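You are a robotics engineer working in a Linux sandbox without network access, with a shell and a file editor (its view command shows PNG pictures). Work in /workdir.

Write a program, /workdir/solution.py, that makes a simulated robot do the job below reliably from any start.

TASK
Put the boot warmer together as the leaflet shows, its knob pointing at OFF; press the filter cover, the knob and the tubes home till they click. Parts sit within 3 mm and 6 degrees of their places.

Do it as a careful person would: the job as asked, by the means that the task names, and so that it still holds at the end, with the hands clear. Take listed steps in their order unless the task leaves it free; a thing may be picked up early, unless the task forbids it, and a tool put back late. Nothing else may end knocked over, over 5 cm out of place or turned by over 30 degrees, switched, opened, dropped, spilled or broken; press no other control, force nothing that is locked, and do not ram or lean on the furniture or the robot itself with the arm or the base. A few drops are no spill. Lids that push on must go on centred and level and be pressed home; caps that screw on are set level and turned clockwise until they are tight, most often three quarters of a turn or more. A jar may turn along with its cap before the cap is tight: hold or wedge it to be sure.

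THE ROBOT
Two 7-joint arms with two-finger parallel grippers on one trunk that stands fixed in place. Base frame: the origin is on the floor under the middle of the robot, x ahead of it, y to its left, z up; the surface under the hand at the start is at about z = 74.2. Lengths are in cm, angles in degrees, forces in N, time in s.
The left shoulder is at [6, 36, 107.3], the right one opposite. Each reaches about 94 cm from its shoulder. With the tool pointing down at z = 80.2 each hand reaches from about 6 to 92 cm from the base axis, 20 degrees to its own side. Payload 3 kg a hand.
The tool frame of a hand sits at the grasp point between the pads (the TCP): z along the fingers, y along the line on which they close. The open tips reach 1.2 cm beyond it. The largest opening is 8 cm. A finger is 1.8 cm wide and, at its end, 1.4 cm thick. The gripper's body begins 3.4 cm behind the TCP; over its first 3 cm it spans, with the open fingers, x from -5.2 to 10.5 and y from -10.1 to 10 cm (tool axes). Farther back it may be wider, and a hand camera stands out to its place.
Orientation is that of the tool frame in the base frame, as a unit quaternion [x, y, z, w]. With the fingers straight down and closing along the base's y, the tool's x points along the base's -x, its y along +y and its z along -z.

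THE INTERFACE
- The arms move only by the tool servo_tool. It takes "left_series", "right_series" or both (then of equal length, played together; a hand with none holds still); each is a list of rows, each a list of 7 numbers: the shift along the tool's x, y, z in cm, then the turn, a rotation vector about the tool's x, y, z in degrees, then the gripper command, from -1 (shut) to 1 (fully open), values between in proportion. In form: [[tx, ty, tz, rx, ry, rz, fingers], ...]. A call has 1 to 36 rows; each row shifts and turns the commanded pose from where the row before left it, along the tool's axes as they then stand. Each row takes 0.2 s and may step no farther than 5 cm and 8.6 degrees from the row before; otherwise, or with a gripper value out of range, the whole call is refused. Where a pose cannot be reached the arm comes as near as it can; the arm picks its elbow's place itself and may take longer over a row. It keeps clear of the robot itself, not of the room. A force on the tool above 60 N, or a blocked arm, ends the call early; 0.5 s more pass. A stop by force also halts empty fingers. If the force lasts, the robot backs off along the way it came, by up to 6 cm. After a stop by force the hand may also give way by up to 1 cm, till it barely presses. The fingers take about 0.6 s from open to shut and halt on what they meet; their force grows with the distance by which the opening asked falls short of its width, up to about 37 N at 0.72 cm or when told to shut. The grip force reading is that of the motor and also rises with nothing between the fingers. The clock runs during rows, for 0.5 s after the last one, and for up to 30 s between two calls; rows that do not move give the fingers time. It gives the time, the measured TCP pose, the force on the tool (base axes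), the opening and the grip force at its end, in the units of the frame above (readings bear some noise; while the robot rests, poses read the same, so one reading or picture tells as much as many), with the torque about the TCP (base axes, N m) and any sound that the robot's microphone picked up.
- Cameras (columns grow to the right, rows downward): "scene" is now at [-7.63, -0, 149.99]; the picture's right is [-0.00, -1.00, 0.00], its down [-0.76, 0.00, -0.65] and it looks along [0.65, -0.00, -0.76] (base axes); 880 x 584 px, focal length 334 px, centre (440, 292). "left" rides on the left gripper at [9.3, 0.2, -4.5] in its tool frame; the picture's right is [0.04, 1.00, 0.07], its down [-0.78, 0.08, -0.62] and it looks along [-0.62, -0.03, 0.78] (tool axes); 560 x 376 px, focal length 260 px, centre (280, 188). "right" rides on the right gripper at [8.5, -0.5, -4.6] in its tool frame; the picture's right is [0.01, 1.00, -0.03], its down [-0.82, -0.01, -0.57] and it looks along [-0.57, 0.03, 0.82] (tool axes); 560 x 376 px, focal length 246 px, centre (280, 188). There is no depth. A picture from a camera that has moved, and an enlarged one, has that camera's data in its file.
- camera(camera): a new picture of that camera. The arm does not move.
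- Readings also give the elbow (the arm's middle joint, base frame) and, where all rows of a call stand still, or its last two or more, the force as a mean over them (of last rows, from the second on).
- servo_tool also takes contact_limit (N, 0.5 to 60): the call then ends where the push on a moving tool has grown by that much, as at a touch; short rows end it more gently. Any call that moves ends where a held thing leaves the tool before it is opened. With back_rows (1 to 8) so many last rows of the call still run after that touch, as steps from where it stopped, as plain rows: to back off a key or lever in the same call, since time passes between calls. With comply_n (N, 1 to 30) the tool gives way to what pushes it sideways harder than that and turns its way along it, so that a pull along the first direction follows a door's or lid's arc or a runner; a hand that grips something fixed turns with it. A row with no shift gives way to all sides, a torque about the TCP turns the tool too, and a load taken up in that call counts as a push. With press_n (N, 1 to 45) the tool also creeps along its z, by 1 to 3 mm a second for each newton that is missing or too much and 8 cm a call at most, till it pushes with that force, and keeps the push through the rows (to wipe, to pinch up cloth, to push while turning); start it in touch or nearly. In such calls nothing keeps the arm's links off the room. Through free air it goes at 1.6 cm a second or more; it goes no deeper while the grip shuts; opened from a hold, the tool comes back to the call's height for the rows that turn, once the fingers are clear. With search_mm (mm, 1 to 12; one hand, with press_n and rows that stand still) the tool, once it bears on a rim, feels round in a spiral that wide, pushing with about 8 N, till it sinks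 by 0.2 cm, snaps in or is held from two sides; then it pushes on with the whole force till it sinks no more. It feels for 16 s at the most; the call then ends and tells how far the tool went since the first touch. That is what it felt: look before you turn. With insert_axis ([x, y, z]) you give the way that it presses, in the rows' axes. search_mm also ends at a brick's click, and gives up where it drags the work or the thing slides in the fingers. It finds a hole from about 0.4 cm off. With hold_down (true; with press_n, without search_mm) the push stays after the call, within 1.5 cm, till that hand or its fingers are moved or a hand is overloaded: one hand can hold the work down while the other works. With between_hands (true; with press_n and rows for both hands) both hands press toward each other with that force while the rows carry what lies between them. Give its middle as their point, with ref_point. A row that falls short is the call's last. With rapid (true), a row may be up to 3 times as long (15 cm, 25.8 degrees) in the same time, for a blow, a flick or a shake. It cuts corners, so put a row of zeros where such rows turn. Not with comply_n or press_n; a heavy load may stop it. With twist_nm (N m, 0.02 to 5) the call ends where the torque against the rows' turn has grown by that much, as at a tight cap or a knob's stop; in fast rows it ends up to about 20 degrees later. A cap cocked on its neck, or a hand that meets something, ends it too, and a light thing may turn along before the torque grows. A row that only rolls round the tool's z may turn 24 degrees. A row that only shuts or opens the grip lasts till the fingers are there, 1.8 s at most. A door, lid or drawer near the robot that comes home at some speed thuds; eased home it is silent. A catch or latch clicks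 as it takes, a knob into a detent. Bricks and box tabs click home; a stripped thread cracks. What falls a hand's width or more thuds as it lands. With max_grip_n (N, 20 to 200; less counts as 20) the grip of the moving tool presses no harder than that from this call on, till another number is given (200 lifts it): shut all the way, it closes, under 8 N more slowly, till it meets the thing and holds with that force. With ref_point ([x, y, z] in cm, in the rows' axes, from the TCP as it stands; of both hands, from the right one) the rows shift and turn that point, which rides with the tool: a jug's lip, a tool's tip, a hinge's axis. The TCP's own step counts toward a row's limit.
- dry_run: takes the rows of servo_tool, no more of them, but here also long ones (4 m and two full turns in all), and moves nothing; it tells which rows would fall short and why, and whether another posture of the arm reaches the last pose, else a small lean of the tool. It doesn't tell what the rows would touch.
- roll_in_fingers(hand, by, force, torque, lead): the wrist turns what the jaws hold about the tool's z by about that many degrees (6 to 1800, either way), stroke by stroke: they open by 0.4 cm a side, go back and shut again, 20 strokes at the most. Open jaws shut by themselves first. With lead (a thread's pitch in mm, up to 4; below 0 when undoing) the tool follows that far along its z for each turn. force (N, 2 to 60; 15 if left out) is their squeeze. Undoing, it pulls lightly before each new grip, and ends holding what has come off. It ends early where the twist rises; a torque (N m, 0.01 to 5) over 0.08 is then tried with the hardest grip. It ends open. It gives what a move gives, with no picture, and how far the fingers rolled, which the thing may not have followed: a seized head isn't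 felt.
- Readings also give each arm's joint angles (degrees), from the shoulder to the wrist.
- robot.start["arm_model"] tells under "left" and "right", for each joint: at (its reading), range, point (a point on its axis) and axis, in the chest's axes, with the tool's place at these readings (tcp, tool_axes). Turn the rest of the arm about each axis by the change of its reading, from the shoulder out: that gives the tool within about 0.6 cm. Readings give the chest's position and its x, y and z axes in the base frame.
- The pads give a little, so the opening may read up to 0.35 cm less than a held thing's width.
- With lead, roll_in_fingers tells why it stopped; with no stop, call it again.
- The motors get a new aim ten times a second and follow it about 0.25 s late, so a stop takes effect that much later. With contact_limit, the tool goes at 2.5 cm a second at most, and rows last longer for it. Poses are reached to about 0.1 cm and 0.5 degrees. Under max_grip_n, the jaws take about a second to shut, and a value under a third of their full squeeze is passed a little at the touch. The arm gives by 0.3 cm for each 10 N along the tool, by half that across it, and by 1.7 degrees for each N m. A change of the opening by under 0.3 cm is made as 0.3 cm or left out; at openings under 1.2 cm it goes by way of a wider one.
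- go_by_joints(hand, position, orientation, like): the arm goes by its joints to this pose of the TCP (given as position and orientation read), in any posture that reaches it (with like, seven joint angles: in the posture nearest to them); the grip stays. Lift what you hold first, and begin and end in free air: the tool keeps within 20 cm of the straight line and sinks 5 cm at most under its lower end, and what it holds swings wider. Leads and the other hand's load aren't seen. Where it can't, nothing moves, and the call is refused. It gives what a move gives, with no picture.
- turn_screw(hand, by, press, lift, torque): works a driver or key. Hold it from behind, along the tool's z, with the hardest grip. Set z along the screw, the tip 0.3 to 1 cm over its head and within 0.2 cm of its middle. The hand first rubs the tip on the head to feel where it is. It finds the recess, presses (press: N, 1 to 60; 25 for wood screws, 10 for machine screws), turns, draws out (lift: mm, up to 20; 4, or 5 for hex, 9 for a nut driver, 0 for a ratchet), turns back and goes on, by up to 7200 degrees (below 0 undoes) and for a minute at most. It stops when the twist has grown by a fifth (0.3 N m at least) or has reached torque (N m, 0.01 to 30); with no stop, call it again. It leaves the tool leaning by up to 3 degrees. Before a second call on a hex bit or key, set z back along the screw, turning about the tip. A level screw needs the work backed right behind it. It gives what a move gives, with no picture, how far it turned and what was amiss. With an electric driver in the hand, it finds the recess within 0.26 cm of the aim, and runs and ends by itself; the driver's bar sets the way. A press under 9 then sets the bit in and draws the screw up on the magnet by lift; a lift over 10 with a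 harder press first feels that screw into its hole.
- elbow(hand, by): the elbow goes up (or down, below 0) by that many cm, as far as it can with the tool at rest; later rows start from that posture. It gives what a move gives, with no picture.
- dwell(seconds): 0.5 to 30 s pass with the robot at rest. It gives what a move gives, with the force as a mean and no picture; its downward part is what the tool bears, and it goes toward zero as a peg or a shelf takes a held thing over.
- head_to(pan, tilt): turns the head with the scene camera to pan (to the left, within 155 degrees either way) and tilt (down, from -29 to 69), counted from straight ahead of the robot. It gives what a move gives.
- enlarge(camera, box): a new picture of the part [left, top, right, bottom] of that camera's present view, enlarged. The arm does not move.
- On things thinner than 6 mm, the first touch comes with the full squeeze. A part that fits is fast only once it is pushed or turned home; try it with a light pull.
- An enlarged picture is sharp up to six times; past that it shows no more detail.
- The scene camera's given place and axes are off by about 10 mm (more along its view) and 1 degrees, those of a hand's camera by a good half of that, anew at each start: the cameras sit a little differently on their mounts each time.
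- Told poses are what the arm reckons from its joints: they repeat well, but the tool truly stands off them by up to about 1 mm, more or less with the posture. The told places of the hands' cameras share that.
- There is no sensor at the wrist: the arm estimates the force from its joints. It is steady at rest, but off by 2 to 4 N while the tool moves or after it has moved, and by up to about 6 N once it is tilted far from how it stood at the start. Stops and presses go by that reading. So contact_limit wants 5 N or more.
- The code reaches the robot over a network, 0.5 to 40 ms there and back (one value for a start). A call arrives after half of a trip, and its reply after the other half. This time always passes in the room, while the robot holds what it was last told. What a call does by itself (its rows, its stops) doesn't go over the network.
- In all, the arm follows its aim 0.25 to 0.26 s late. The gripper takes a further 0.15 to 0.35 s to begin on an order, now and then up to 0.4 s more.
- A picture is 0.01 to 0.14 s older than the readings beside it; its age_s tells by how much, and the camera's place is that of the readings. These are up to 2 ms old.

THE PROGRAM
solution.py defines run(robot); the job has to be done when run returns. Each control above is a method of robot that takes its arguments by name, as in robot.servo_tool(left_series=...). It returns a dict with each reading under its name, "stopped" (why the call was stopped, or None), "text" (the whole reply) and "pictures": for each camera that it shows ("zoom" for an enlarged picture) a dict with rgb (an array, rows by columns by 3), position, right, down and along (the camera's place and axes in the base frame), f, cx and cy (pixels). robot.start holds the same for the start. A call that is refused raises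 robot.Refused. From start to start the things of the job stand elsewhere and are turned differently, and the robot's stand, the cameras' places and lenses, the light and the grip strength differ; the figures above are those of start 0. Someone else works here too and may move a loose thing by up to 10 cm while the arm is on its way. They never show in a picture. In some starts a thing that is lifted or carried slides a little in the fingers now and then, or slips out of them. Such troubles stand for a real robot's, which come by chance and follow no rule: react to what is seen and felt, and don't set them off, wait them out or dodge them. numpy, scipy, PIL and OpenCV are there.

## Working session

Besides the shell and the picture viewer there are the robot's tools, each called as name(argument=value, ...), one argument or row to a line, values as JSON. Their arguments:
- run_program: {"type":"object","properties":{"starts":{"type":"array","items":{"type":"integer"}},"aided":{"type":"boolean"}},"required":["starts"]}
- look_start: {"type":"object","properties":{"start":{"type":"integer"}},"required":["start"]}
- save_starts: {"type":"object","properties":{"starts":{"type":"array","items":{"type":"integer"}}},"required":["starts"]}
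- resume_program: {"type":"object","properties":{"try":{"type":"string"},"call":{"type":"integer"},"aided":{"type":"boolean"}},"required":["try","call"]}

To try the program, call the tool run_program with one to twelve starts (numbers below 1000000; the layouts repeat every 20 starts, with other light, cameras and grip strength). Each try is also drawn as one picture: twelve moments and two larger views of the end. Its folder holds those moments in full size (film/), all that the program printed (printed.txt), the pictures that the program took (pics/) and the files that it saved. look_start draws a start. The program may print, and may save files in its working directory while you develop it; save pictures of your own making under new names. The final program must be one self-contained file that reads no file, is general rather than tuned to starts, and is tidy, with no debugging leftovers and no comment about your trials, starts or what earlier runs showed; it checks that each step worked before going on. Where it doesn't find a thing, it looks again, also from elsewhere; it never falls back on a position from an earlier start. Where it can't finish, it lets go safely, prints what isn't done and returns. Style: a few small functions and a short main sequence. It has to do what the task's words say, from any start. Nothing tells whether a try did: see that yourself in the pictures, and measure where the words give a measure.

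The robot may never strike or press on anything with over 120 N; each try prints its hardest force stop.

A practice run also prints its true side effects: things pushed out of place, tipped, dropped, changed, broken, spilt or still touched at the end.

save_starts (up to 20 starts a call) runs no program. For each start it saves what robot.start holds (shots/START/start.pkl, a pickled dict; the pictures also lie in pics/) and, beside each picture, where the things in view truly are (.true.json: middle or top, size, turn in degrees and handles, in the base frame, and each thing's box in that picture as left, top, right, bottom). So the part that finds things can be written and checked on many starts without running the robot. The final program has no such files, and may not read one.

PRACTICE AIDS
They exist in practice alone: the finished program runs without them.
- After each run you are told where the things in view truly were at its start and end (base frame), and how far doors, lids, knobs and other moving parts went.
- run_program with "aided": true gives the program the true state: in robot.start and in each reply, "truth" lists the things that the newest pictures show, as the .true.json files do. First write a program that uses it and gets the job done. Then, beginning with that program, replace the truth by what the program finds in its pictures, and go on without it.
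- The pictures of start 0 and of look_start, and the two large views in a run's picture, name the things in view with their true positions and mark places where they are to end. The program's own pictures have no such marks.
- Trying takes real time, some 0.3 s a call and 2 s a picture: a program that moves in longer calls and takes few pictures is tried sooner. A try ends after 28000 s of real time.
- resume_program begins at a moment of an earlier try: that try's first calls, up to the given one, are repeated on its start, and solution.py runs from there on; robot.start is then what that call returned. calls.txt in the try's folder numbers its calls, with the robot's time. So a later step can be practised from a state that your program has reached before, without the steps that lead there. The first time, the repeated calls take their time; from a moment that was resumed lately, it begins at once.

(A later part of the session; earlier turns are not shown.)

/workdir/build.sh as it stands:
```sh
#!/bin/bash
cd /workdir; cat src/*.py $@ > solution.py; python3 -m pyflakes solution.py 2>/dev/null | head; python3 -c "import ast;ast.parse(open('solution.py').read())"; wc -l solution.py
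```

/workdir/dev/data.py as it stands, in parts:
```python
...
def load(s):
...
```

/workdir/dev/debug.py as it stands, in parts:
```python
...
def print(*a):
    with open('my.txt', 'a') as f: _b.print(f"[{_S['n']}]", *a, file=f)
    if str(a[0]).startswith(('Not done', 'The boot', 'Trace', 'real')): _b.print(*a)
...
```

```bash
cd /workdir && cat src/c_kit.py src/b_shapes.py; cat dev/debug.py; cat dev/cal4.py; cat dev/lg.py; cat dev/sum.sh dev/rng.sh
```

```text
# ---------------------------------------------------------------- the kit

DECK, FRAME_TOP, SOCKET_TOP, TUBE_LENGTH = 4.5, 5.17, 6.4, 13.0
FRAME, SPINDLE, SOCKETS = (-3.92, -3.29), (4.33, -3.44), [(-5.375, 3.135), (5.375, 3.135)]
USUAL_SCALE, ROUGH_TABLE_HEIGHT = 1.15, 74.2


def arc(centre, radii, start, stop, points=5):
    angles = np.radians(np.linspace(start, stop, points))
    return list(np.add(centre, np.c_[np.cos(angles), np.sin(angles)] * radii))


def rings(*corners):
    """A closed profile through these corners."""
    start = np.mean([corners[0], corners[-1]], axis=0)
    return [start, *corners, start]


SOLIDS = {
    "base": [
        Solid([(-6.5, 0), *arc((-0.78, 0.8), 0.78, -90, 0), *arc((-0.74, DECK - 0.74), 0.74, 0, 90), (-6.5, DECK)],
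              half=(9.5, 6.5)),
        *[Solid(rings((2.08, DECK), (2.08, 6.32), (2, SOCKET_TOP), (1.72, SOCKET_TOP), (1.58, 6.26), (1.58, DECK)),
                at=socket) for socket in SOCKETS],
        Solid(rings((0, DECK), (0, FRAME_TOP), (-0.21, FRAME_TOP), (-0.21, DECK)), half=(2.66, 1.87), at=FRAME),
        *[stripe((0.155, 1.25), np.add(FRAME, (0.482 * k, 0)), DECK + 0.02) for k in range(-4, 5)],
        Solid([(0.25, DECK), (0.25, 5.3), (0, 5.37)], at=SPINDLE)],
    "felt": [block((2.35, 1.57), 1.55)],
    "cover": [Solid([(-2.245, 1.63), (-0.31, 1.63), (-0.31, 0), (0, 0), (0, 1.96), (-2.245, 1.96)], half=(3.03, 2.245)),
              *[stripe((0.168, 1.31), (0.69 * k, 0), 1.97) for k in range(-3, 4)]],
    "knob": [Solid([(0, 0), (1.26, 0), (1.26, 1.3), (1.13, 1.5), (0, 1.5)]), stripe((0.565, 0.14), (-0.565, 0), 1.53)],
    "tube": [Solid(rings((1.558, 0), (1.558, TUBE_LENGTH), (1.3, TUBE_LENGTH), (1.3, 0)))],
    "cup": [Solid(rings((2.51, 0), (2.51, 1.46), (2.27, 1.46), (2.27, 0.47), (1.61, 0.47), (1.61, 0)))],
    "nozzle": [Solid([(0, 0), (1.08, 0), (1.21, 0.12), (1.22, 1.37), (1.89, 1.37), (1.89, 4.25), (1.64, 5.33),
                      (1.0, 6.08), (0, 6.3)])],
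}

# Ranges of lightness and of warmth (red over blue), as logarithms of their ratio to the table's.
COLOURS = {
    "base": ((-1.5, -0.1), (-0.9, -0.2)), "felt": ((-0.45, 1.0), (-0.12, 0.15)), "cover": ((-1.3, 0.5), (0.4, 3.0)),
    "knob": ((-0.45, 1.0), (-0.15, 0.2)), "tube": ((-0.7, 0.6), (-0.3, 0.07)), "cup": ((-1.3, 0.5), (0.4, 3.0)),
    "nozzle": ((-2.2, -0.4), (-0.25, 0.1)),
}

# How a part usually rests, and how else it may: its turn, and the yaw after which it looks the same.
RESTS = {"base": [(turn(), 360)], "felt": [(turn(), 180)], "cover": [(turn(), 180)], "knob": [(turn(), 0)],
         "tube": [(turn(x=90), 180), (turn(), 0)], "cup": [(turn(), 0)], "nozzle": [(turn(), 0)]}
ODD_RESTS = {"felt": [(turn(x=90), 180), (turn(y=90), 180)],
             "cover": [(turn(x=90), 360), (turn(y=90), 360), (turn(x=180), 180)],
             "knob": [(turn(x=90), 360), (turn(x=180), 0)], "tube": [],
             "cup": [(turn(x=90), 360), (turn(x=180), 0)], "nozzle": [(turn(x=90), 360)]}

# The leaflet's steps. `spot` and `floor` tell where on the base the part's underside ends up,
# `rim` is the height at which it meets the seat's edge if it comes down off centre.
Seat = namedtuple("Seat", "name spot floor rim")
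TUBE_TOP = DECK + TUBE_LENGTH
SEATS = [Seat("felt", FRAME, DECK, FRAME_TOP), Seat("cover", FRAME, DECK, FRAME_TOP), Seat("knob", SPINDLE, DECK, 5.36),
         *[Seat("tube", socket, DECK, SOCKET_TOP) for socket in SOCKETS],
         *[Seat("cup", socket, SOCKET_TOP, TUBE_TOP) for socket in SOCKETS],
         *[Seat("nozzle", socket, TUBE_TOP - 1.37, TUBE_TOP) for socket in SOCKETS]]
# The parts that click home, each with the opening at which the fingertips bear on its top.
CLICKING = {"cover": 2.4, "knob": 1.3, "tube": 2.0}


class Kind(Shape):
    """One sort of part of the kit."""

    def __init__(self, name, scale):
        super().__init__(SOLIDS[name], scale)
        self.name, self.flat = name, self.size[2] < self.size[1]

    def half_extent(self, direction):
        """How far the part reaches from its middle in this direction of its own axes."""
        x, y, z = np.abs(direction) * self.size / 2
        return (np.hypot(x, y) if self.round else x + y) + z

    def clearest(self, view):
        """The view in which the part stands out best from the table."""
        return view.vivid() if self.name == "tube" else view

    def resting(self, attitude, spot):
        """The pose in which the part, turned like this, rests on this point of the table."""
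        pose = attitude.copy()
        pose[:3, 3] = spot + UP * self.half_extent(attitude[2, :3])
        return pose

    def symmetries(self, pointer_counts=True):
        """The turns after which the part sits just as well."""
        step = 360 if self.name == "knob" and pointer_counts else 15 if self.round else 180
        flips = (0, 180) if self.name in ("felt", "tube") else (0,)
        return np.array([turn(z=yaw) @ turn(x=flip) for yaw in range(0, 360, step) for flip in flips])


# ---------------------------------------------------------------- shapes

def subdivided(points, scale=1.0, step=0.5):
    """The polyline with extra points, so that no piece is longer than step."""
    points = np.array(points, float)
    pieces = [np.linspace(a, b, int(norm((b - a) * scale) / step) + 1, endpoint=False)
              for a, b in zip(points, points[1:])]
    return np.vstack(pieces + [points[-1]])


class Solid:
    """A profile of (offset, height) points swept round an axis, or round a rectangle of half sizes `half`."""

    CELL = 0.025

    def __init__(self, profile, half=(0, 0), at=(0, 0)):
        self.profile, self.half, self.at = np.array(profile, float), np.array(half, float), np.array(at, float)
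        cells = self.cells(self.profile[:, 0], self.profile[:, 1])
        section = np.zeros(cells.max(axis=0)[::-1] + 3, np.uint8)
        self.section = cv2.erode(cv2.fillPoly(section, [cells], 1), np.ones((5, 5))) > 0

    def cells(self, offset, height):
        return np.stack([(offset + self.half.min()) / self.CELL, height / self.CELL + 2], -1).astype(np.int32)

    def contains(self, points):
        x, y = np.abs(points[..., 0] - self.at[0]), np.abs(points[..., 1] - self.at[1])
        offset = np.maximum(x - self.half[0], y - self.half[1]) if self.half.any() else np.hypot(x, y)
        cells = np.clip(self.cells(offset, points[..., 2]), 0, np.array(self.section.shape[::-1]) - 1)
        return self.section[cells[..., 1], cells[..., 0]]

    def edges(self):
        """For each edge of the mesh: its middle, its run and the normals of the faces beside it."""
        if self.half.any():
            corners = [(1, -1), (1, 1), (-1, 1), (-1, -1), (1, -1)]
            ring = subdivided(corners, self.half, 0.35)[:-1]
        else:
            angles = np.radians(np.arange(0, 360, 7.5))
            ring = np.c_[np.cos(angles), np.sin(angles)]
        profile = subdivided(self.profile)
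        flat = self.at + ring[:, None] * (self.half + profile[:, :1])
        here = np.dstack([flat, np.broadcast_to(profile[:, 1], flat.shape[:2])])
        beside = np.roll(here, -1, axis=0)
        normals = unit(np.cross(beside[:, 1:] - here[:, :-1], here[:, 1:] - beside[:, :-1]))
        level = [(here + beside)[:, 1:-1] / 2, (beside - here)[:, 1:-1], normals[:, :-1], normals[:, 1:]]
        rising = [(here[:, 1:] + here[:, :-1]) / 2, np.diff(here, axis=1), normals, np.roll(normals, 1, axis=0)]
        return np.concatenate([np.stack(group, 2).reshape(-1, 4, 3) for group in (level, rising)])


def block(half, height):
    return Solid([(-min(half), 0), (0, 0), (0, height), (-min(half), height)], half)


def stripe(half, at, height):
    return Solid([(0, height - 0.01), (0, height), (-min(half), height)], half, at)


class Shape:
    """A thing made of solids. Its origin is its middle, and `scale` turns the solids' lengths into cm."""

    def __init__(self, solids, scale):
        self.bodies = [solid for solid in solids if solid.section.any()]
        self.round = not solids[0].half.any()
        edges = np.concatenate([solid.edges() for solid in solids])
        self.size = np.ptp(edges[:, 0], axis=0) * scale
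        self.scale, self.middle = scale, UP * self.size / 2
        edges[:, :2] *= scale
        edges[:, 0] -= self.middle
        bend = np.sum(edges[:, 2] * edges[:, 3], axis=1)
        real = (bend < 0.9999) & (norm(edges[:, 1]) > 0.02)
        self.edges, self.sharp = edges[real], bend[real] < 0.75
        cloud = np.random.default_rng(0).uniform(-0.5, 0.5, (1000, 3)) * self.size
        self.inner_points = cloud[self.contains(cloud)][:40]
        self.corners = self.edges[:, 0]

    def contains(self, points):
        return np.any([solid.contains((points + self.middle) / self.scale) for solid in self.bodies], axis=0)

    def end(self, side):
        """The shape with only the edges of its last quarter along x, on this side."""
        end, keep = copy.copy(self), self.edges[:, 0, 0] * np.sign(side) > self.size[0] / 4
        end.edges, end.sharp = self.edges[keep], self.sharp[keep]
        return end

    def hides(self, points, eye, depth):
        """Which points have the shape between them and the eye, within `depth` of them."""
        steps = np.geomspace(0.6, depth, 36) - 0.5
        return self.contains(points[:, None] + unit(eye - points)[:, None] * steps[:, None]).any(axis=1)

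    def outline(self, eye):
        """Middles and runs of the creases and silhouette edges that show from the eye."""
        front = np.einsum("nkd,nd->nk", self.edges[:, 2:], eye - self.edges[:, 0]) > 0
        edges = self.edges[np.where(self.sharp, front.any(axis=1), front[:, 0] != front[:, 1])]
        edges = edges[~self.hides(edges[:, 0], eye, norm(self.size))]
        return edges[:, 0], edges[:, 1]




# ================= practice logging (not part of the final program)
import pickle as _pk, time as _time, traceback as _tb
np.set_printoptions(precision=2, suppress=True, linewidth=200)
_N = {'boot warmer base': 'base', 'felt filter': 'felt', 'filter cover': 'cover', 'timer knob': 'knob', 'air tube': 'tube', 'drip cup': 'cup', 'nozzle': 'nozzle'}
_S = dict(n=0, truth=[], pic=None, log=[], bench=None, depth=0, calls=[])
import builtins as _b
def print(*a):
    with open('my.txt', 'a') as f: _b.print(f"[{_S['n']}]", *a, file=f)
    if str(a[0]).startswith(('Not done', 'The boot', 'Trace', 'real')): _b.print(*a)
_p = print
_call = Link.call
def _logged(self, control, **kw):
    _S['n'] += 1
    r = _call(self, control, **kw)
    if r.get('pictures'):
        _S['pic'] = list(r['pictures'].values())[0]; _S['truth'] = r.get('truth', [])
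    hand = kw.get('hand') or ('left' if 'left_series' in kw else 'right')
    opts = {k: v for k, v in kw.items() if k in ('contact_limit', 'press_n', 'search_mm')}
    heard = re.findall('heard:.*', r['text'])
    odd = [l[:110] for l in r['text'].split('\n') if not re.match(r'(time_s|left_|right_|chest|head pan|heard|stops so far|stopped|\w+ joints allow)', l) and control in ('servo_tool', 'go_by_joints') and l.strip()]
    line = f"{control} {hand[0]} {opts} {(r.get('stopped') or '').split(';')[0][-60:]} {heard} pos {r.get(hand + '_position')} F {r.get(hand + '_ft_force')} w {r.get(hand + '_grip_width')}"
    _S['calls'].append(f"[{_S['n']}] t={r.get('time_s')} " + (line + ' | '.join(odd) if 'camera' not in kw else control + ' ' + kw['camera']))
    if (r.get('stopped') and 'as was asked' not in r['stopped']) or heard or control == 'go_by_joints' or 'search_mm' in opts: _p('!', line)
    return r
Link.call = _logged
def _true(name, pose):
    c = [t for t in _S['truth'] if _N.get(t['name']) == name and 'centre' in t]
    return min(c, key=lambda t: norm(np.array(t['centre']) - place_of(pose))) if c else None
def _err(name, pose):
    t = _true(name, pose)
    if not t: return ''
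    per = {'felt': 180, 'cover': 180, 'knob': 360, 'base': 360}.get(name)
    return f"err {place_of(pose) - t['centre']} tilt {tilt_of(pose):.1f}/{t['tilt']}" + (f" yaw {wrap(yaw_of(pose) - t['yaw'], per):.1f}" if per else '')
def _snap(tag, camera, things, **more):
    b = _S['bench']
    pic = dict(_S['pic']); pic['rgb'] = cv2.imencode('.png', pic['rgb'])[1]
    _S['log'].append(dict(n=_S['n'], tag=tag, pic=pic, cam=camera.name, cor=camera.correction, tone=camera.table_tone, truth=_S['truth'], things=things, scale=b.base.kind.scale,
                          base=b.base.pose, parts=[(p.kind.name, p.pose, p.seat and SEATS.index(p.seat)) for p in b.parts], leaflets=[tuple(x) for x in b.leaflets], clutter=[tuple(x) for x in b.clutter],
                          tool=camera.arm and camera.arm.pose, width=camera.arm and camera.arm.width, **more))
def _wrap(name, before=None, after=None):
    f = globals()[name]
    def g(*a, **k):
        memo = before(*a, **k) if before else None
        _S['scores'] = []; r = None
        try:
            r = f(*a, **k); return r
        finally:
            if after:
                try: after(r, memo, *a, **k)
                except Exception: _tb.print_exc()
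    globals()[name] = g
_settled = settled
def settled(*a, **k):
    r = _settled(*a, **k); _S.setdefault('scores', []).append(r[0]); return r
_sc = lambda: f"s{max(_S['scores'], default=0):.2f}"
def _a(r, m, b, pose, views, h=None): _S['bench'] = b; _p('calibrate', h, f'scale {b.base.kind.scale:.3f}', place_of(b.base.pose), _err('base', b.base.pose), [(round(sum(t['size'][:2]) / 32, 3), t['foot_top_z']) for t in _S['truth'] if _N.get(t['name']) == 'base'], f'table {b.centre[2]:.2f}')
_wrap('calibrate', after=_a)
def _a(r, m, b):
    _S['pic'], _S['truth'] = _S['wide']
    bad = [f"{p.kind.name} {_err(p.kind.name, p.pose)}" for p in b.parts + [b.base] if (t := _true(p.kind.name, p.pose)) and norm(place_of(p.pose) - t['centre']) > (.45 if p.seat or p is b.base else .7)]
    miss = [n for n in b.kinds if b.missing(n)]
    if bad or miss or not b.fitted: _p('look_round missing', miss, 'bad', bad, 'clutter', len(b.clutter))
    _snap('round', b.scene, [(p.kind.name, p.pose) for p in b.parts + [b.base]])
_wrap('track_base', lambda b, view: _S.update(wide=(_S['pic'], _S['truth'])))
_wrap('look_round', after=_a)
def _a(r, m, b, view, c, rad, *more):
    if rad < WORK_RADIUS:
        _p('above', [n for n in b.kinds if b.missing(n)]); _snap('above', min(b.arms, key=lambda a: distance(a.pose, view.pose)).camera, [(p.kind.name, p.pose) for p in b.parts], centre=c, radius=rad)
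_wrap('add_parts', after=_a)
_wrap('pick', lambda b, plan: _p('PICK', plan.part.kind.name, plan.pick.arm.hand, f'cost {plan.cost:.1f} lean {180 - tilt_of(plan.pick.tool):.0f}', place_of(plan.part.pose), 'to seat' if plan.target.seat else 'AWAY'))
_wrap('push', lambda b, plan: _p('PUSH', plan.part.kind.name, plan.way))
def _a(r, m, b, arm, part): _p(' close', _sc(), 'moved', place_of(part.pose) - place_of(m), _err(part.kind.name, part.pose)); _snap('close', arm.camera, [(part.kind.name, part.pose)], before=m)
_wrap('look_closely', lambda b, arm, part: part.pose, _a)
def _a(r, m, arm, view):
    _p(' hold', _sc(), f'w {arm.width}', 'slid', place_of(arm.hold) - place_of(m), m[:3, :3] @ turn_between(m, arm.hold), _err(arm.load.kind.name, arm.pose @ arm.hold)); _snap('hold', arm.camera, [(arm.load.kind.name, arm.pose @ arm.hold)], before=m)
_wrap('measure_hold', lambda arm, view: arm.hold, _a)
def _a(r, m, b, seat, view):
    _p(' seat', _sc(), r is not None and (place_of(r) - place_of(b.seat_pose(seat)), turn_between(b.seat_pose(seat), r)))
_wrap('seat_in_view', after=_a)
_wrap('lower_into', after=lambda r, m, b, arm, seat, tool: _p(' lowered', place_of(arm.pose) - place_of(tool)))
def _a(r, m, b, seat, cam):
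    _p(' sighted', seat.name, cam.name, f's{r[0]:.2f} shown {r[2]:.2f}', 'off', place_of(r[1]) - place_of(b.seat_pose(seat)), turn_between(b.seat_pose(seat), r[1]).round(1), _err(seat.name, r[1])); _snap('inspect', cam, [(seat.name, r[1])], seat=SEATS.index(seat))
_wrap('seen_in_seat', after=_a)
_wrap('check', after=lambda r, m, b, part: _p(' inspect', part.checked))
_wrap('press_home', after=lambda r, m, b, part: _p(' pressed', part.clicked))
for _name in ('firm_hold', 'light_hold'): _wrap(_name, after=lambda r, *a: _S['scores'].append(r[0]))
def _a(r, m, arm, obstacles):
    d = arm.joints - arm.kinematics.solve([arm.parking])[0][0]
    if not m: _S['calls'].append(f'parked {arm.hand} {d.round()}')
_wrap('park', lambda arm, obstacles: arm.is_at(arm.parking, 1), _a)
def _verdict():
    _S['bench'].link.call('camera', camera='scene')
    T = [t for t in _S['truth'] if t['name'] in _N]
    base = [t for t in T if _N[t['name']] == 'base']
    if not base: return
    base = base[0]; sc = sum(base['size'][:2]) / 32; out = []
    for seat in SEATS:
        goal = shift(*base['centre'][:2], base['foot_top_z'][0]) @ turn(z=base['yaw']) @ shift(*np.r_[seat.spot, seat.floor] * sc + Kind(seat.name, sc).middle)
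        t = _true(seat.name, goal)
        if not t: out.append(seat.name + ' unseen'); continue
        d = norm(place_of(goal) - t['centre']); per = {'felt': 180, 'cover': 180, 'knob': 360}.get(seat.name, 1e-3)
        a = max(abs(wrap(t['tilt'], 180)), abs(wrap(t['yaw'] - base['yaw'], per)))
        if d > 0.25 or a > 2.5: out.append(f'{seat.name} {d:.2f} {a:.0f}')
    _p('VERDICT', out, 'clicks', _S['bench'].link.clicks)
_run = run
def run(robot):
    t0 = _time.time()
    try: _run(robot)
    except Exception: print(_tb.format_exc())
    finally:
        try: _verdict()
        except Exception: print(_tb.format_exc())
        _pk.dump(_S['log'], open('log.pkl', 'wb')); open('mycalls.txt', 'w').write('\n'.join(_S['calls'])); print(f'real {_time.time() - t0:.0f} s, cpu {_time.process_time():.0f}')
from cal import *
import data
runs=[os.path.basename(r) for r in sorted(glob.glob('/workdir/runs/04[234]_*'))][int(sys.argv[1])::2]
out={}
for run in runs:
    base,views,P=setup(run); L=[e for e in log(run) if e['cam']!='scene' and e['tag'] in ('hold','close') and e['things'][0][0] in ('cover','knob','cup','nozzle')]
    h=[l.split()[2] for l in open(f'/workdir/runs/{run}/my.txt') if ' calibrate ' in l][1]; h=eval(h)
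    NM={'cover':'filter cover','knob':'timer knob','cup':'drip cup','nozzle':'nozzle'}
    def errs(cor):
        E={h:[] for h in HANDS}
        for e in L:
            n,p=e['things'][0]; T=[t for t in e['truth'] if t['name']==NM[n]]
            if not T: continue
            t=np.array(min(T,key=lambda t:norm(t['centre']-place_of(p)))['centre'])
            if norm(t-place_of(p))>1: continue
            a=apply(inverse(told_pose(e['pic'])@e['cor']),place_of(p)); b=apply(inverse(told_pose(e['pic'])@(cor[e['cam']] if cor else e['cor'])),t)
            E[e['cam']].append((unit(a)*norm(b)-b))
        return {h:(norm(np.median(v,axis=0)) if len(v)>1 else np.nan) for h,v in E.items()}
    R0=[e for e in log(run) if e['tag']=='round'][2]; tb=[t for t in R0['truth'] if t['name']=='boot warmer base'][0]['centre']
    row=[[*errs(None).values(),norm((place_of(R0['base'])-tb)[:2])]]
    for pv in ((.06,.15),(.04,.08),(.06,.3)):
        data.BY_POSTURE=(pv[0],)*3+(pv[1],)*3; t0=time.time()
        s,pose,sc,cor=calibration(base.kind,base.pose,views) if pv==(.06,.15) else first
        first=s,pose,sc,cor; k=Kind('base',sc)
        s,pose,sc,cor=calibration(k,pose,views,h and h-DECK*sc+k.middle[2])
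        row.append([*errs(cor).values(),norm((place_of(pose)-tb)[:2])])
    out[run]=np.array(row); print(run,*(out[run].T),f'{s:.2f} {time.time()-t0:.0f}s',flush=True)
pickle.dump(out,open(f'/tmp/cal4_{sys.argv[1]}.pkl','wb'))
from sim import *
np.set_printoptions(precision=2,suppress=True,linewidth=200)
def log(run):
    d=glob.glob(f'/workdir/runs/{run}')[0] if 'start' in run else glob.glob(f'/workdir/runs/{run}_*')[0]
    L=pickle.load(open(d+'/log.pkl','rb'))
    for e in L: e['run']=os.path.basename(d)
    return L
def pic_of(e): return dict(e['pic'],rgb=cv2.imdecode(e['pic']['rgb'],1))
def view_of(e):
    v=View(pic_of(e),e['cor'],e['tone'])
    return v.past(apply(e['tool'],hand_bodies(e['width']))) if e['cam']!='scene' else v
_B={}
def bench_at(e):
    if 'b' not in _B: _B['b']=Bench(Fake(0))
    b=copy.copy(_B['b']); b.set_base(e['base'],e['scale']); b.parts=[Thing(b.kinds[n],p,None if s is None else SEATS[s]) for n,p,s in e['parts']]
    b.leaflets=[Body(*x) for x in e['leaflets']]; b.clutter=[Body(*x) for x in e['clutter']]; return b
def drawn(e,things=None,r=7):
    im=draw(pic_of(e),[(Kind(n,e['scale']),p,view_of(e)) for n,p in (e['things'] if things is None else things)],r=r)
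    im=cv2.resize(im,(560,376),interpolation=cv2.INTER_AREA) if e['cam']!='scene' else im
    cv2.putText(im,f"{e['run']} {e['n']} {e['tag']}",(5,18),0,.55,(0,255,0),2); return im
if __name__=='__main__':
    ims=[]
    for a in sys.argv[1:]:
        run,ns=a.split(':'); L=log(run); ims+=[drawn(e) for n in ns.split(',') for e in L if str(e['n'])==n]
    sheet(ims,3 if ims[0].shape[1]<600 else 2,'/tmp/v.png')
#!/bin/bash
# short digest of runs
for d in /workdir/runs/$1*; do echo "== $(basename $d)"; python3 - $d <<'PY'
import re,sys
out=[]
for l in open(sys.argv[1]+'/my.txt'):
    l=l.rstrip(); m=re.match(r'\[(\d+)\] +(.*)',l)
    if not m: out.append('\n'+l); continue
    n,t=m.groups()
    if t.startswith('PICK'): w=t.split(); out.append(f"{n}:{w[1][:3]}{w[2][0].upper()}{w[6]}"+('>away' if 'AWAY' in t else ''))
    elif t.startswith('LANDED'): out.append(f'\n {n} {t}')
    elif 'slipped' in t or 'go_by_joints' in t or ('thud' in t and 'left the' not in t): pass
    elif 'search_mm' in t and 'snap' not in t: out.append('srch')
    elif t.startswith('PUSH'): out.append(f"{n}:{t}")
    elif t.startswith('Setback'): out.append(f"!{n} {t[9:70]}")
    elif t.startswith('inspect'): out.append('ok' if 'True' in t else '')
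    elif t.startswith('look_round') and 'missing [] bad []' not in t:
        s=re.sub(r" tilt.*?'|'| clutter.*|missing \[\] | bad \[\]","",t[11:])[:90]
        key=re.sub(r'[-\d. ]','',s)
        if key!=globals().get('last'): out.append(f"<{n} {s}>")
        last=key
    elif t.startswith('! ') and 'snap' not in t: out.append(f"({n} {t[2:].split(' pos')[0]})")
    elif t.startswith(('Not done','The boot','real','Trace','VERDICT')): out.append(f"{n} "+t[:120])
print(' '.join(out))
PY
done
#!/bin/bash
# rng.sh RUN from to [file]
awk -F'[][]' -v a=$2 -v b=$3 '$2>=a && $2<=b' /workdir/runs/$1/${4:-my.txt} | cut -c1-${W:-200}
```

```bash
cd /workdir && W=230 dev/rng.sh 044_start166 90 260 | grep -v go_by_joints; echo ....; W=230 dev/rng.sh 044_start166 515 560 | grep -v go_by_joints
```

```text
[93] ! servo_tool r {} stopped in row 8 (right hand): the held thing left the tool ['heard: thud'] pos [77.18, -25.26, 84.59] F [0.8, 0.5, 0.0] w 0.0
[94] Setback: the knob slipped.
[98]  sighted knob scene s0.01 shown 1.00 off [ 0.   -0.23  1.11] [-1.3  0.1 25.1] err [-17.18   4.68   6.25] tilt 1.3/0 yaw -23.1
[98] look_round missing ['knob'] bad [] clutter 17
[100] above ['knob']
[100] above ['knob']
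[100] above []
[100] PICK knob right cost 4.0 lean 0 [ 80.62 -24.09  74.06] to seat
[102]  close s0.75 moved [-0.96  0.19  0.  ] err [-0.34  0.4   0.06] tilt 0.0/0 yaw 2.1
[108]  hold s0.89 w 2.66 slid [ 0.11  0.39 -0.  ] [-0.   -0.05 -0.  ] err [-0.13  0.71  0.09] tilt 0.1/0 yaw 0.6
[108]  seat s0.46 False
[109]  seat s0.43 False
[113]  hold s0.89 w 2.66 slid [0.03 0.02 0.07] [-0.   -0.03  0.  ] err [-0.15  0.76  0.11] tilt 0.2/1 yaw -0.1
[113]  seat s0.47 False
[114]  seat s0.49 False
[117] ! servo_tool r {'press_n': 10, 'search_mm': 4} ht hand): it sank and bears again, or is held from two sides [] pos [63.13, -20.16, 80.36] F [-0.4, 1.3, 1.1] w 2.66
[117]  lowered [ 0.4  -0.33  0.43]
[121] look_round missing [] bad ['knob err [-0.38  1.11 -0.46] tilt 0.0/28 yaw 4.8'] clutter 16
[122]  sighted knob scene s0.24 shown 1.00 off [ 0.   -0.08  1.17] [  -4.1    0.6 -168.6] err [-0.38  1.03  0.72] tilt 2.8/28 yaw -163.9
[122]  inspect False
[122] Setback: the knob does not sit right.
[124]  sighted knob scene s0.24 shown 1.00 off [ 0.   -0.1   1.17] [  -3.4    0.2 -168.8] err [-0.38  1.01  0.71] tilt 2.3/28 yaw -164.1
[124] look_round missing ['knob'] bad [] clutter 16
[126] above []
[126] above []
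[126] above []
[126] PICK knob right cost 4.0 lean 0 [ 63.61 -20.69  79.14] to seat
[128]  close s0.79 moved [-0.77 -0.1   0.58] err [-0.35 -0.28  0.12] tilt 29.3/28 yaw 0.9
[128] Setback: the knob does not lie as it was seen.
[130] PICK knob right cost 11.0 lean 30 [ 62.85 -20.78  79.72] to seat
[133]  close s0.67 moved [-0.42  0.55 -0.37] err [-0.77  0.27 -0.25] tilt 103.0/28 yaw -61.6
[133] Setback: the knob does not lie as it was seen.
[137]  sighted knob scene s0.25 shown 1.00 off [ 0.   -0.09  1.18] [  -3.5    0.5 -170. ] err [-0.38  1.02  0.73] tilt 2.4/28 yaw -165.2
[137] look_round missing ['knob'] bad [] clutter 15
[139] above ['knob']
[139] above []
[139] above []
[139] PICK knob right cost 10.2 lean 30 [ 63.44 -20.03  81.29] AWAY
[141]  close s0.76 moved [-0.7  -0.56 -2.09] err [-0.46 -0.08 -0.4 ] tilt 160.6/28 yaw 83.5
[141] Setback: the knob does not lie as it was seen.
[144]  sighted knob scene s0.23 shown 1.00 off [ 0.   -0.09  1.16] [  -3.4   -0.  -167.9] err [-0.38  1.02  0.7 ] tilt 2.3/28 yaw -163.1
[144] look_round missing ['knob'] bad [] clutter 19
[146] above ['knob']
[146] above []
[146] above []
[146] PUSH knob [ 1.47 -2.61 -0.  ]
[148]  close s0.83 moved [-0.26 -1.   -2.84] err [-0.1  -0.31 -0.15] tilt 151.3/28 yaw 86.8
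[148] Setback: the knob does not lie as it was seen.
[150] PUSH knob [-9.79  5.02  0.  ]
[152]  close s0.89 moved [-0.3   1.02  0.32] err [-0.4   0.71  0.17] tilt 158.2/28 yaw 78.9
[152] Setback: the knob does not lie as it was seen.
[154] look_round missing [] bad ['knob err [-0.4   0.71  0.17] tilt 158.2/28 yaw 78.9'] clutter 17
[154] PUSH knob [ 2.99 -0.26  0.  ]
[156]  close s0.84 moved [-0.12 -1.29  0.46] err [-0.52 -0.57  0.63] tilt 131.6/28 yaw -150.3
[156] Setback: the knob does not lie as it was seen.
[159]  sighted knob scene s0.25 shown 1.00 off [ 0.   -0.09  1.18] [  -3.6    0.1 -170.1] err [-0.38  1.02  0.73] tilt 2.4/28 yaw -165.4
[159] look_round missing ['knob'] bad [] clutter 17
[161] above ['knob']
[161] above ['knob']
[161] above ['knob']
[165] above ['knob']
[168] above ['knob']
[173] above ['knob']
[176] above ['knob']
[179] above ['knob']
[179] Setback: no knob is to be seen.
[182]  sighted knob scene s0.23 shown 1.00 off [ 0.   -0.09  1.16] [  -3.2    0.4 -168. ] err [-0.38  1.02  0.7 ] tilt 2.2/28 yaw -163.2
[182] look_round missing ['knob'] bad [] clutter 18
[184] above []
[184] above []
[184] above []
[184] PICK knob right cost 6.3 lean 15 [ 63.66 -20.67  79.14] to seat
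[186]  close s0.87 moved [-0.1   0.8   0.63] err [0.36 0.64 0.18] tilt 154.3/28 yaw 83.7
[186] Setback: the knob does not lie as it was seen.
[189]  sighted knob scene s0.23 shown 1.00 off [ 0.   -0.09  1.16] [  -3.4    0.4 -168. ] err [-0.38  1.02  0.7 ] tilt 2.3/28 yaw -163.2
[189] look_round missing ['knob'] bad [] clutter 17
[192] above []
[192] above []
[192] above []
[192] PUSH knob [-13.87   7.98   0.  ]
[194]  close s0.87 moved [-0.64  0.52  0.46] err [-0.33  0.66  0.01] tilt 158.6/28 yaw 88.9
[194] Setback: the knob does not lie as it was seen.
[196] look_round missing [] bad ['knob err [-0.33  0.66  0.01] tilt 158.6/28 yaw 88.9'] clutter 16
[196] PUSH knob [-9.96  4.66  0.  ]
[198]  close s0.90 moved [-0.08 -0.01  0.15] err [-0.41  0.65  0.15] tilt 157.9/28 yaw 89.8
[201] Setback: the hand met something as it pushed the knob.
[204]  sighted knob scene s0.09 shown 1.00 off [ 0.   -0.18  0.49] [  0.6  -2.8 125. ] err [1.02 0.93 0.03] tilt 2.3/26 yaw 96.9
[204] look_round missing ['knob'] bad [] clutter 17
[206] above []
[206] above []
[206] above []
[206] PUSH knob [-9.4   5.72  0.  ]
[208]  close s0.78 moved [ 0.36 -0.97 -0.45] err [ 0.73 -0.61  0.36] tilt 140.6/26 yaw 59.8
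[208] Setback: the knob does not lie as it was seen.
[210] look_round missing [] bad ['knob err [ 0.73 -0.61  0.36] tilt 140.6/26 yaw 59.8'] clutter 16
[210] PUSH knob [-10.26   3.97   0.  ]
[212]  close s0.88 moved [-1.1   1.06 -0.09] err [-0.37  0.44  0.27] tilt 157.9/26 yaw 57.1
[212] Setback: the knob does not lie as it was seen.
[214] PUSH knob [-10.06   4.45   0.  ]
[216]  close s0.91 moved [-0.09  0.14  0.09] err [-0.46  0.58  0.36] tilt 156.1/26 yaw 58.1
[223]  sighted knob scene s0.04 shown 1.00 off [ 0.   -0.35  0.06] [  0.8  -0.7 -23.8] err [ 3.02 -0.14  0.11] tilt 1.1/0 yaw -40.0
[223] look_round missing ['knob'] bad [] clutter 18
[226] above []
[226] above []
[226] above []
[226] PICK knob right cost 3.1 lean 0 [ 60.14 -19.49  79.14] to seat
[228]  close s0.84 moved [-0.87  0.02  0.06] err [-0.54  0.12  0.11] tilt 1.3/0 yaw 1.8
[234]  hold s0.86 w 2.66 slid [0.03 0.37 0.03] [0.   0.04 0.  ] err [-0.62  0.36  0.1 ] tilt 0.3/1 yaw 1.3
[234]  seat s0.76 (array([-0.56,  0.31, -0.01]), array([ 0.05, -0.15,  0.31]))
[237] ! servo_tool r {'press_n': 10, 'search_mm': 4} ht hand): it sank and bears again, or is held from two sides [] pos [62.35, -19.32, 79.99] F [0.5, 0.7, 1.3] w 2.66
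[237]  lowered [-0.13  0.07  0.2 ]
[242]  sighted knob scene s0.84 shown 1.00 off [0.   0.01 0.22] [ 0.9 -0.5 -1. ] err [ 0.12 -0.08  0.16] tilt 1.0/0 yaw -0.2
[246] ! servo_tool r {'press_n': 45}  ['heard: snap'] pos [62.97, -19.42, 81.22] F [-6.1, -3.2, 44.1] w 1.28
[248]  pressed True
[248]  inspect False
[251]  sighted knob scene s0.83 shown 1.00 off [0.   0.01 0.12] [ 1.  -0.5  1.1] err [0.12 0.02 0.17] tilt 1.1/0 yaw 0.9
[251]  inspect True
[251] PICK tube right cost 10.0 lean 0 [81.67 -8.51 74.95] AWAY
[254]  close s0.72 moved [-0.42 -0.06  0.  ] err [-0.35 -0.07  0.05] tilt 90.0/90
....
[517] above ['tube']
[520] above ['tube']
[525] above ['tube']
[528] above ['tube']
[531] above ['tube']
[531] Setback: no tube is to be seen.
[534]  sighted tube scene s0.12 shown 0.68 off [0.   0.21 2.38] [ 0.9 -1.3  0.1] err [ 1.05 -6.89  7.1 ] tilt 1.6/101
[534] look_round missing ['tube'] bad [] clutter 17
[536] above []
[536] above []
[536] above []
[536] PICK tube right cost 16.0 lean 17 [ 69.69 -11.78  80.04] to seat
[540] above ['tube']
[540] above []
[540] above []
[540]  close s0.00 moved [0. 0. 0.] err [-0.31 -2.18  0.14] tilt 90.0/90
[540] Setback: the tube does not lie as it was seen.
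[543] look_round missing [] bad ['tube err [ 0.15 -0.16  2.18] tilt 0.0/180'] clutter 16
[543] PICK tube right cost 0.6 lean 0 [65.55 -5.56 87.78] to seat
[546]  close s0.41 moved [-0.21 -0.07 -0.3 ] err [-0.05 -0.23  1.87] tilt 2.0/180
[552]  hold s0.49 w 3.37 slid [-1.26  0.24 -0.07] [  0.86 -20.37   0.16] err [-0.53 -0.66  1.68] tilt 20.2/161
[552]  seat s0.15 False
[553]  seat s0.08 False
[556] look_round missing [] bad ['felt err [ 17.91  36.8  -21.94] tilt 0.0/19 yaw -39.1', 'cover err [ 17.91  36.7  -22.01] tilt 0.0/19 yaw -39.1', 'knob err [ 28.98  23.85 -19.06] tilt 0.0/19 yaw 139.9', 'tube err [ 34.16  46.15 
[556] Setback: the base is not to be seen.
[559] ! servo_tool r {} stopped in row 2 (right hand): the held thing left the tool [] pos [54.98, 7.41, 90.75] F [-1.7, 0.1, -0.8] w 0.0
[560] Setback: the tube slipped.
```

```bash
cd /workdir && cat dev/cal.py dev/cal3.py dev/e50.py; cat src/i_plan.py
```

```text
from lg import *
import json
from PIL import Image
def pics(run):
    d=f'/workdir/runs/{run}'
    names=[l.split()[-1] for l in open(d+'/mycalls.txt') if ' enlarge ' in l]
    out=[]
    for n,f in zip(names,sorted(glob.glob(d+'/pics/*_zoom.json'))):
        p=json.load(open(f)); p['rgb']=np.array(Image.open(f[:-4]+'png').convert('RGB')); out.append((n,p))
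        if n=='scene' and len(out)>1: break
    return out
def setup(run):
    P=pics(run); centre=np.array([60,0,ROUGH_TABLE_HEIGHT])
    tone={'scene':View(P[0][1]).tone_at(square(centre+[5,15,0],20,1))}
    f=f'/tmp/fb_{run}.pkl'
    if not os.path.exists(f): pickle.dump(find_base(View(P[0][1],table_tone=tone['scene']),centre,WORK_RADIUS,USUAL_SCALE*np.array([.93,1,1.07])),open(f,'wb'))
    score,pose,scale=pickle.load(open(f,'rb'))
    base=Thing(Kind('base',scale),pose); outline=base.body.grown([3,3,0]).corners
    for h in HANDS: tone[h]=np.median([View(p).past([outline]).tone_at(square(base.foot,20,1)) for n,p in P if n==h],axis=0)
    return base,[(n,View(p,table_tone=tone[n])) for n,p in P[1:]],[p for n,p in P[1:]]
def report(base,views,res,P=None):
    score,pose,scale,cor=res; k=Kind('base',scale); ims=[]; rows=[]
    for i,(n,v) in enumerate(views):
        v=v.at(v.pose@cor[n]); q=refined(k,pose,v,ADRIFT)
        rows.append((n,support(k,pose,v),support(k,q,v),place_of(q)-place_of(pose)))
        if P: ims.append(cv2.resize(draw(P[i],[(k,pose,v)],r=7),(448,300),interpolation=cv2.INTER_AREA))
    if P: sheet(ims,4,'/tmp/v.png')
    return rows
if __name__=='__main__':
    base,views,P=setup(sys.argv[1]); res=calibration(base.kind,base.pose,views)
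    print(res[0],place_of(res[1]),res[2]); [print(n,place_of(c),turn_between(np.eye(4),c)) for n,c in res[3].items()]
    for r in report(base,views,res,P): print(r[0],f'{r[1]:.2f} {r[2]:.2f}',r[3])
from cal import *
from scipy.optimize import least_squares
def load45(s):
    shots,pose,scale,cams=pickle.load(open(f'/workdir/runs/045_start{s}/shots.pkl','rb')); k=Kind('base',scale); M=[]
    for n,p,q,tool,w,j in shots:
        v0=View(p,table_tone=cams[n][1]).past(apply(tool,hand_bodies(w))); v=v0.at(v0.pose@cams[n][0])
        there=refined(k,followed([Thing(k,pose)],v,2)@pose,v,ADRIFT); there=refined(k,there,v,ADRIFT,(.3,.2,.1,.1))
        M.append(dict(n=n,v=v0,m=match_edges(k,there,v,.1),s=support(k,there,v),d=place_of(there)-place_of(pose),r=distance(v.pose,pose),tool=tool,j=j,t=turn_between(pose,there)))
    return M,pose,scale,cams
def solve(M,pose,lens=False,use=None,pv=0):
    M=[m for i,m in enumerate(M) if use is None or use(i,m)]
    def parts(x):
        for i,m in enumerate(M):
            c=x[5:15] if m['n']=='left' else x[15:25]
            P=sized(nudged(pose,np.r_[x[:3],0,0,x[3]]),1+x[4]); cp=m['v'].pose@shift(*c[:3])@turn(*c[3:6])
            if pv: e=x[25+6*i:31+6*i]; cp=nudged(m['tool'],e)@inverse(m['tool'])@cp
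            pts,found,nor,tr=m['m']; l=apply(inverse(cp)@P,pts); u=l[:,:2]/l[:,2:]
            u=u*(1+c[6]+c[7]*(u**2).sum(1,keepdims=True))+c[8:10]
            yield np.sum((m['v'].centre+m['v'].focal*u-found)*nor,1),tr
    sp=np.r_[2,2,.1,3,.03,np.tile(np.r_[[.7]*6,np.array([.02,.03,1e-6,1e-6]) if lens else [1e-6]*4],2),np.tile([.06]*3+[pv]*3,len(M)*bool(pv))]
    x=np.zeros(len(sp))
    for it in range(6):
        r,tr=map(np.concatenate,zip(*parts(x))); J=np.stack([(np.concatenate([a for a,_ in parts(x+1e-3*d)])-r)/1e-3 for d in np.diag(sp)],1) if it<2 else J
        w=tr/(.1**2+r**2); x=x-sp*np.linalg.solve(J.T*w@J+np.eye(len(x)),J.T@(w*r)+x/sp)
    return x,np.array([np.average(np.minimum(abs(a),.5),weights=t) for a,t in parts(x)])
def at_tcp(c,mount): return apply(mount@shift(*c[:3])@turn(*c[3:6])@inverse(mount),[0,0,1.])-[0,0,1]
if __name__=='__main__':
  for s in (166,156):
    M,pose,scale,cams=load45(s)
    for m in M: print(m['n'][0],f"r{m['r']:.0f} s{m['s']:.2f}",'base axes',m['d'],'tool axes',m['d']@m['tool'][:3,:3],'turn',m['t'],m['j'].round())
    for name,kw in dict(far=dict(use=lambda i,m:i<10),far_lens=dict(use=lambda i,m:i<10,lens=True),far_pv=dict(use=lambda i,m:i<10,pv=.15),all={},all_lens=dict(lens=True),all_pv=dict(pv=.15),near=dict(use=lambda i,m:i>=10)).items():
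        x,res=solve(M,pose,**kw); print(name,'base',x[:5],'tcp L',at_tcp(x[5:],cams['left'][2]),'R',at_tcp(x[15:],cams['right'][2]),'lens%',x[11:13]*100,x[21:23]*100,'\n    res',(res*100).round().astype(int))


import pickle
np.set_printoptions(precision=2, suppress=True, linewidth=200)
_shots = []
_pic = Camera.picture
def _twice(self, points):
    p = _pic(self, points)
    if self.arm:
        self.link.call('dwell', seconds=2)
        q = _pic(self, points)
        _shots.append((self.name, p, q, self.arm.pose, self.arm.width, self.arm.joints))
        print(self.name, 'age', p.get('age_s'), 'moved', np.subtract(q['position'], p['position']), turn_between(told_pose(p), told_pose(q)))
    return p
Camera.picture = _twice
def run(robot):
    bench = Bench(robot)
    get_bearings(bench)
    spot = bench.on_base((0, 1), DECK)
    for arm in bench.arms:
        tools = [raised(spot, 7) @ pointing_down(yaw) for yaw in range(0, 360, 60)]
        for station in sorted(workable(stations(arm, bench.obstacles(), tools, OPEN)), key=lambda s: s.joints[6]):
            go_to(bench, station, 0, OPEN)
            arm.camera.picture(bench.base.corners)
    pickle.dump((_shots, bench.base.pose, bench.base.kind.scale, {a.hand: (a.camera.correction, a.camera.table_tone, a.camera.mount) for a in bench.arms}), open('shots.pkl', 'wb'))
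# ---------------------------------------------------------------- planning

HOVER, ALOFT = 6.5, 14
Station = namedtuple("Station", "cost arm tool joints")
Target = namedtuple("Target", "goals obstacles hover seat")
Transfer = namedtuple("Transfer", "cost part width pick target")


def robot_bodies(arm):
    """What the arm has to keep clear of on the robot: its own foot and the other arm, parked."""
    shoulder, mirror = arm.kinematics.shoulder, [1, -1, 1]
    return [Body(shift(*shoulder - 25 * UP), np.array([13, 13, 25]), True),
            Body(shift(*shoulder * mirror), np.array([15, 15, 45]), True),
            Body(shift(*place_of(arm.parking) * mirror + 15 * UP), np.array([14, 14, 19]), True)]


def clearances(arm, obstacles, joints, on_tool, offsets=(0,)):
    """For each posture and each sphere on the arm: its least gap to anything while it is shifted by these offsets."""
    middles, radii = arm_spheres(arm.kinematics, joints, on_tool)
    return np.min([least_gaps(obstacles + robot_bodies(arm), middles + offset) for offset in offsets], axis=0) - radii


def stations(arm, obstacles, tools, opening, ways=(HOVER * UP,)):
    """For each tool pose: what it costs the arm to work there and along these ways from there, and its posture."""
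    _, first, back = np.unique(np.round(tools, 2).reshape(-1, 16) + 0.0, axis=0, return_index=True, return_inverse=True)
    goals = np.array(tools)[first]
    joints, reached = arm.kinematics.solve(goals)
    for way in ways:
        reached &= arm.kinematics.solve(shift(*way) @ goals, joints)[1]
    offsets = np.vstack([subdivided([0 * way, way], step=2.5) for way in ways])
    gaps = clearances(arm, obstacles, joints, hand_spheres(opening), offsets)
    lean = np.arccos(np.clip(-goals[:, 2, 2], -1, 1))
    cost = (2 * lean + 3 * lean ** 2 + 0.3 * np.sum(np.maximum(1.5 - gaps, 0) ** 2, axis=1)
            + arm.kinematics.strain(joints) + np.where(reached & (gaps.min(axis=1) > 0.1), 0, np.inf))
    return [Station(cost[k], arm, tool, joints[k]) for tool, k in zip(tools, back.ravel())]


def workable(options):
    return sorted((option for option in options if option.cost < np.inf), key=lambda option: option.cost)


def cheapest(options):
    return next(iter(workable(options)), None)


def heading_of(part):
    """The yaw of a lying part's axis, or of an upright part's length."""
    return yaw_of(part.pose if part.upright else part.pose @ turn(y=90))


def grasps(part, cramped):
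    """The tool poses that can take the part, under the width that it has between the fingers.
    Those for a cramped place grip higher up and lean in more ways."""
    kind, axes = part.kind, part.pose[:3, :3]
    if part.buckles:
        tops = [part.face_up @ turn(z=yaw) @ shift(0.35, 0, kind.middle[2] + 0.3) for yaw in (0, 180)]
        return {kind.size[1]: [top @ pointing_down(0, pitch) for top in tops for pitch in np.arange(-30, 31, 7.5)]}
    height, middle = kind.half_extent(axes[2]), shift(*place_of(part.pose)) @ turn(z=heading_of(part))
    tips = max(0.35 - height, height - 3.7) if part.upright else max(height * kind.flat - 4, -1.1)
    tips += cramped * (0.8 if kind.name == "cover" else 0.5)
    yaws = range(0, 360, 15 if kind.round and part.upright else 90)
    rolls = (-14, -7, 0, 7, 14) if cramped and not (kind.flat or part.upright) else (0,)
    found = {}
    for yaw, pitch, roll in itertools.product(yaws, np.arange(-30, 46, 7.5 if cramped else 15), rolls):
        frame = middle @ turn(z=yaw) @ turn(x=roll)
        width, lengthwise = 2 * kind.half_extent(frame[:3, 1] @ axes), round(frame[:3, 0] @ axes[:, 2])
        level = tips + (np.abs(turn(y=pitch)[2, :3]) @ [0.9, 0, 1.2] if part.upright else 1.2)
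        to_end = axes[:, 2] * lengthwise * max(kind.middle[2] - 2.2, 0)
        ends = [0] if part.upright or not to_end.any() else [np.sign(pitch)] if abs(pitch) > 15 else [-1, 0, 1]
        if width < OPEN - 1:
            found.setdefault(round(width, 1), []).extend(
                shift(*end * to_end) @ frame @ shift(z=level) @ pointing_down(0, pitch) for end in ends)
    return found


def picks(bench, part, tiers=(False, True)):
    """The part's widths, each with stations from which one arm can take it across that width."""
    for cramped, arm in itertools.product(tiers, bench.arms):
        for width, tools in grasps(part, cramped).items():
            if found := workable(stations(arm, bench.obstacles(part), tools, min(width + SLACK, OPEN))):
                yield width, found


def seat_target(bench, seat):
    goals = raised(bench.seat_pose(seat), bench.slide(seat)) @ bench.kinds[seat.name].symmetries()
    beneath = [part for part in bench.fitted if part.seat.spot == seat.spot]
    return Target(goals, bench.obstacles(*beneath), bench.depth(seat) + 4.5, seat)


def table_target(bench, part, height=0):
    goals = raised(part.pose, height) @ part.kind.symmetries(pointer_counts=tilt_of(part.pose) < 10)
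    return Target(goals, bench.obstacles(), HOVER, None)


def placings(arm, holds, width, target):
    """For each way to hold a part, the best station that brings it to the target, or None."""
    tools = target.goals @ inverse(np.array(holds))[:, None]
    owners, columns = np.nonzero(tools[..., 2, 2] < 0.1)
    if not len(owners):
        return [None] * len(holds)
    found = stations(arm, target.obstacles, tools[owners, columns], width + RELEASE, (target.hover * UP,))
    return [cheapest(found[k] for k in np.flatnonzero(owners == owner)) for owner in range(len(holds))]


def pinches_blind(bench, part, pick):
    """Whether the part needs a pinch, which has to be watched, and the base is in the way of the hand's camera."""
    return part.buckles and sight_gap(bench.base_bodies(), pick.tool @ pick.arm.camera.mount, part.foot) < 0.5


def transfer(bench, part, targets):
    """The best way to bring the part to one of the targets, or None. After setbacks, other ways get a chance."""
    options, chance = [], np.random.default_rng(bench.setbacks)
    for cramped in (False, True):
        for (width, found), target in itertools.product(picks(bench, part, [cramped]), targets):
            ends = placings(found[0].arm, [inverse(pick.tool) @ part.pose for pick in found], width, target)
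            extras = 5 * cramped + 5 * max(bench.setbacks - 1, 0) * chance.random(len(found))
            extras += [3 * pinches_blind(bench, part, pick) for pick in found]
            options += [Transfer(pick.cost + end.cost + extra, part, width, pick, target)
                        for pick, end, extra in zip(found, ends, extras) if end]
        if options and cheapest(options).cost < 12:
            break
    return cheapest(options)


def route(arm, obstacles, joints):
    """The postures along the lowest way to these joint angles that keeps clear of the obstacles."""
    on_tool = hand_spheres(arm.width)
    if arm.load:
        on_tool = np.vstack([on_tool, np.insert(apply(arm.hold, arm.load.kind.inner_points), 3, 0.5, axis=1)])
    lifted = []
    for end in (arm.joints, joints):
        pose = arm.kinematics.forward(end)[0]
        back = unit((arm.kinematics.shoulder - place_of(pose)) * [1, 1, 0])
        lifts = [shift(*up * UP + inward * back) @ pose for up, inward in ((6, 0), (13, 0), (22, 0), (14, 9), (28, 14))]
        lifted.append([end, *arm.kinematics.solve(lifts, end)[0]])
    options = []
    for i, j in sorted(itertools.product(range(6), repeat=2), key=sum):
        path = subdivided([arm.joints, lifted[0][i], lifted[1][j], joints], [2, 2, 1.5, 1.5, 1, 1, 1], 6)
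        gaps = clearances(arm, obstacles, path, on_tool).min(axis=1)
        gone = np.cumsum(np.r_[0, norm(np.diff(path, axis=0))])
        wanted = np.minimum(np.minimum(gaps[0] + 0.05 * gone, gaps[-1] + 0.05 * (gone[-1] - gone)) - 0.3, 3)
        options.append(((gaps - wanted).min(), path))
        if options[-1][0] > 0:
            break
    return best_of(options)[1]


def travel(station, obstacles, height=0):
    """Bring the arm to the station, or to this height above it, in a posture in which it can work there."""
    arm, goal = station.arm, raised(station.tool, height)
    (joints, joints_aloft), _ = arm.kinematics.solve([goal, raised(goal, ALOFT)], station.joints)
    path = route(arm, obstacles, joints)
    if arm.follow([*arm.kinematics.forward(path[1:-1])[0], goal]):
        raise Trouble(f"the {arm.hand} arm was stopped on its way")
    working, reached = arm.kinematics.solve([station.tool], arm.joints)
    if not (arm.is_at(goal, 3) and reached[0] and clearances(arm, obstacles, working, np.zeros((0, 4))).min() > -1):
        arm.follow([raised(arm.pose, ALOFT)])
        arm.go_by_joints(joints_aloft)
    arm.move(goal)


def park(arm, obstacles):
    """Take the arm up and aside, out of the scene camera's view, elbow and all."""
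    if not arm.is_at(arm.parking, 1):
        (joints,), _ = arm.kinematics.solve([arm.parking])
        travel(Station(0, arm, arm.parking, joints), obstacles)
        if np.abs(arm.joints - joints).max() > 30:
            attempt(arm.go_by_joints, joints)


def go_to(bench, station, height=0, opening=None, obstacles=None):
    """Park the other arm, set the fingers and travel to the station."""
    obstacles = obstacles or bench.obstacles()
    for arm in bench.arms:
        if arm is not station.arm:
            park(arm, obstacles)
    if opening:
        station.arm.opening = min(opening, OPEN)
    travel(station, obstacles, height)


def viewpoints(arm, obstacles, point, ranges, asides=(0,)):
    """The stations from which the arm's camera has the point at these ranges, so far aside in its picture."""
    tools = []
    for yaw, pitch, away, aside in itertools.product(range(0, 360, 30), (-25, 0, 35), ranges, asides):
        sight = apply(arm.camera.mount, away * unit(np.array([aside, -0.1, 1])))
        tools.append(shift(*point) @ pointing_down(yaw, pitch) @ shift(*-sight))
    return workable(stations(arm, obstacles, tools, OPEN, ways=(-2 * UP,)))
```

```bash
cd /workdir && ./build.sh && cd dev && sed -e 's/for pv in ((.06,.15),(.04,.08),(.06,.3)):/for pv in ((.04,.08),(.03,.05),(.05,.03),(.015,.06)):/; s/if pv==(.06,.15)/if pv==(.04,.08)/; s#/tmp/cal4_#/tmp/cal5_#' cal4.py > cal5.py && (OMP_NUM_THREADS=1 python3 cal5.py 0 > /tmp/c50.txt 2>&1 & OMP_NUM_THREADS=1 python3 cal5.py 1 > /tmp/c51.txt 2>&1; wait); python3 - <<'EOF'
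import pickle, numpy as np
np.set_printoptions(precision=3,suppress=True,linewidth=200)
o={**pickle.load(open('/tmp/cal5_0.pkl','rb')),**pickle.load(open('/tmp/cal5_1.pkl','rb'))}
A=np.array(list(o.values()))
for k in range(A.shape[1]):
    e=A[:,k,:2].ravel(); e=e[np.isfinite(e)]; b=A[:,k,2]; b=b[b<2]
    print(k,np.percentile(e,[50,90,97,100]),np.percentile(b,[50,90,100]))
EOF
```

```text
1995 solution.py
0 [0.082 0.166 0.201 0.465] [0.083 0.131 0.145]
1 [0.099 0.186 0.245 0.277] [0.07  0.115 0.137]
2 [0.086 0.171 0.217 0.267] [0.076 0.114 0.123]
3 [0.086 0.17  0.229 0.278] [0.073 0.114 0.122]
4 [0.088 0.172 0.225 0.256] [0.067 0.112 0.13 ]
```

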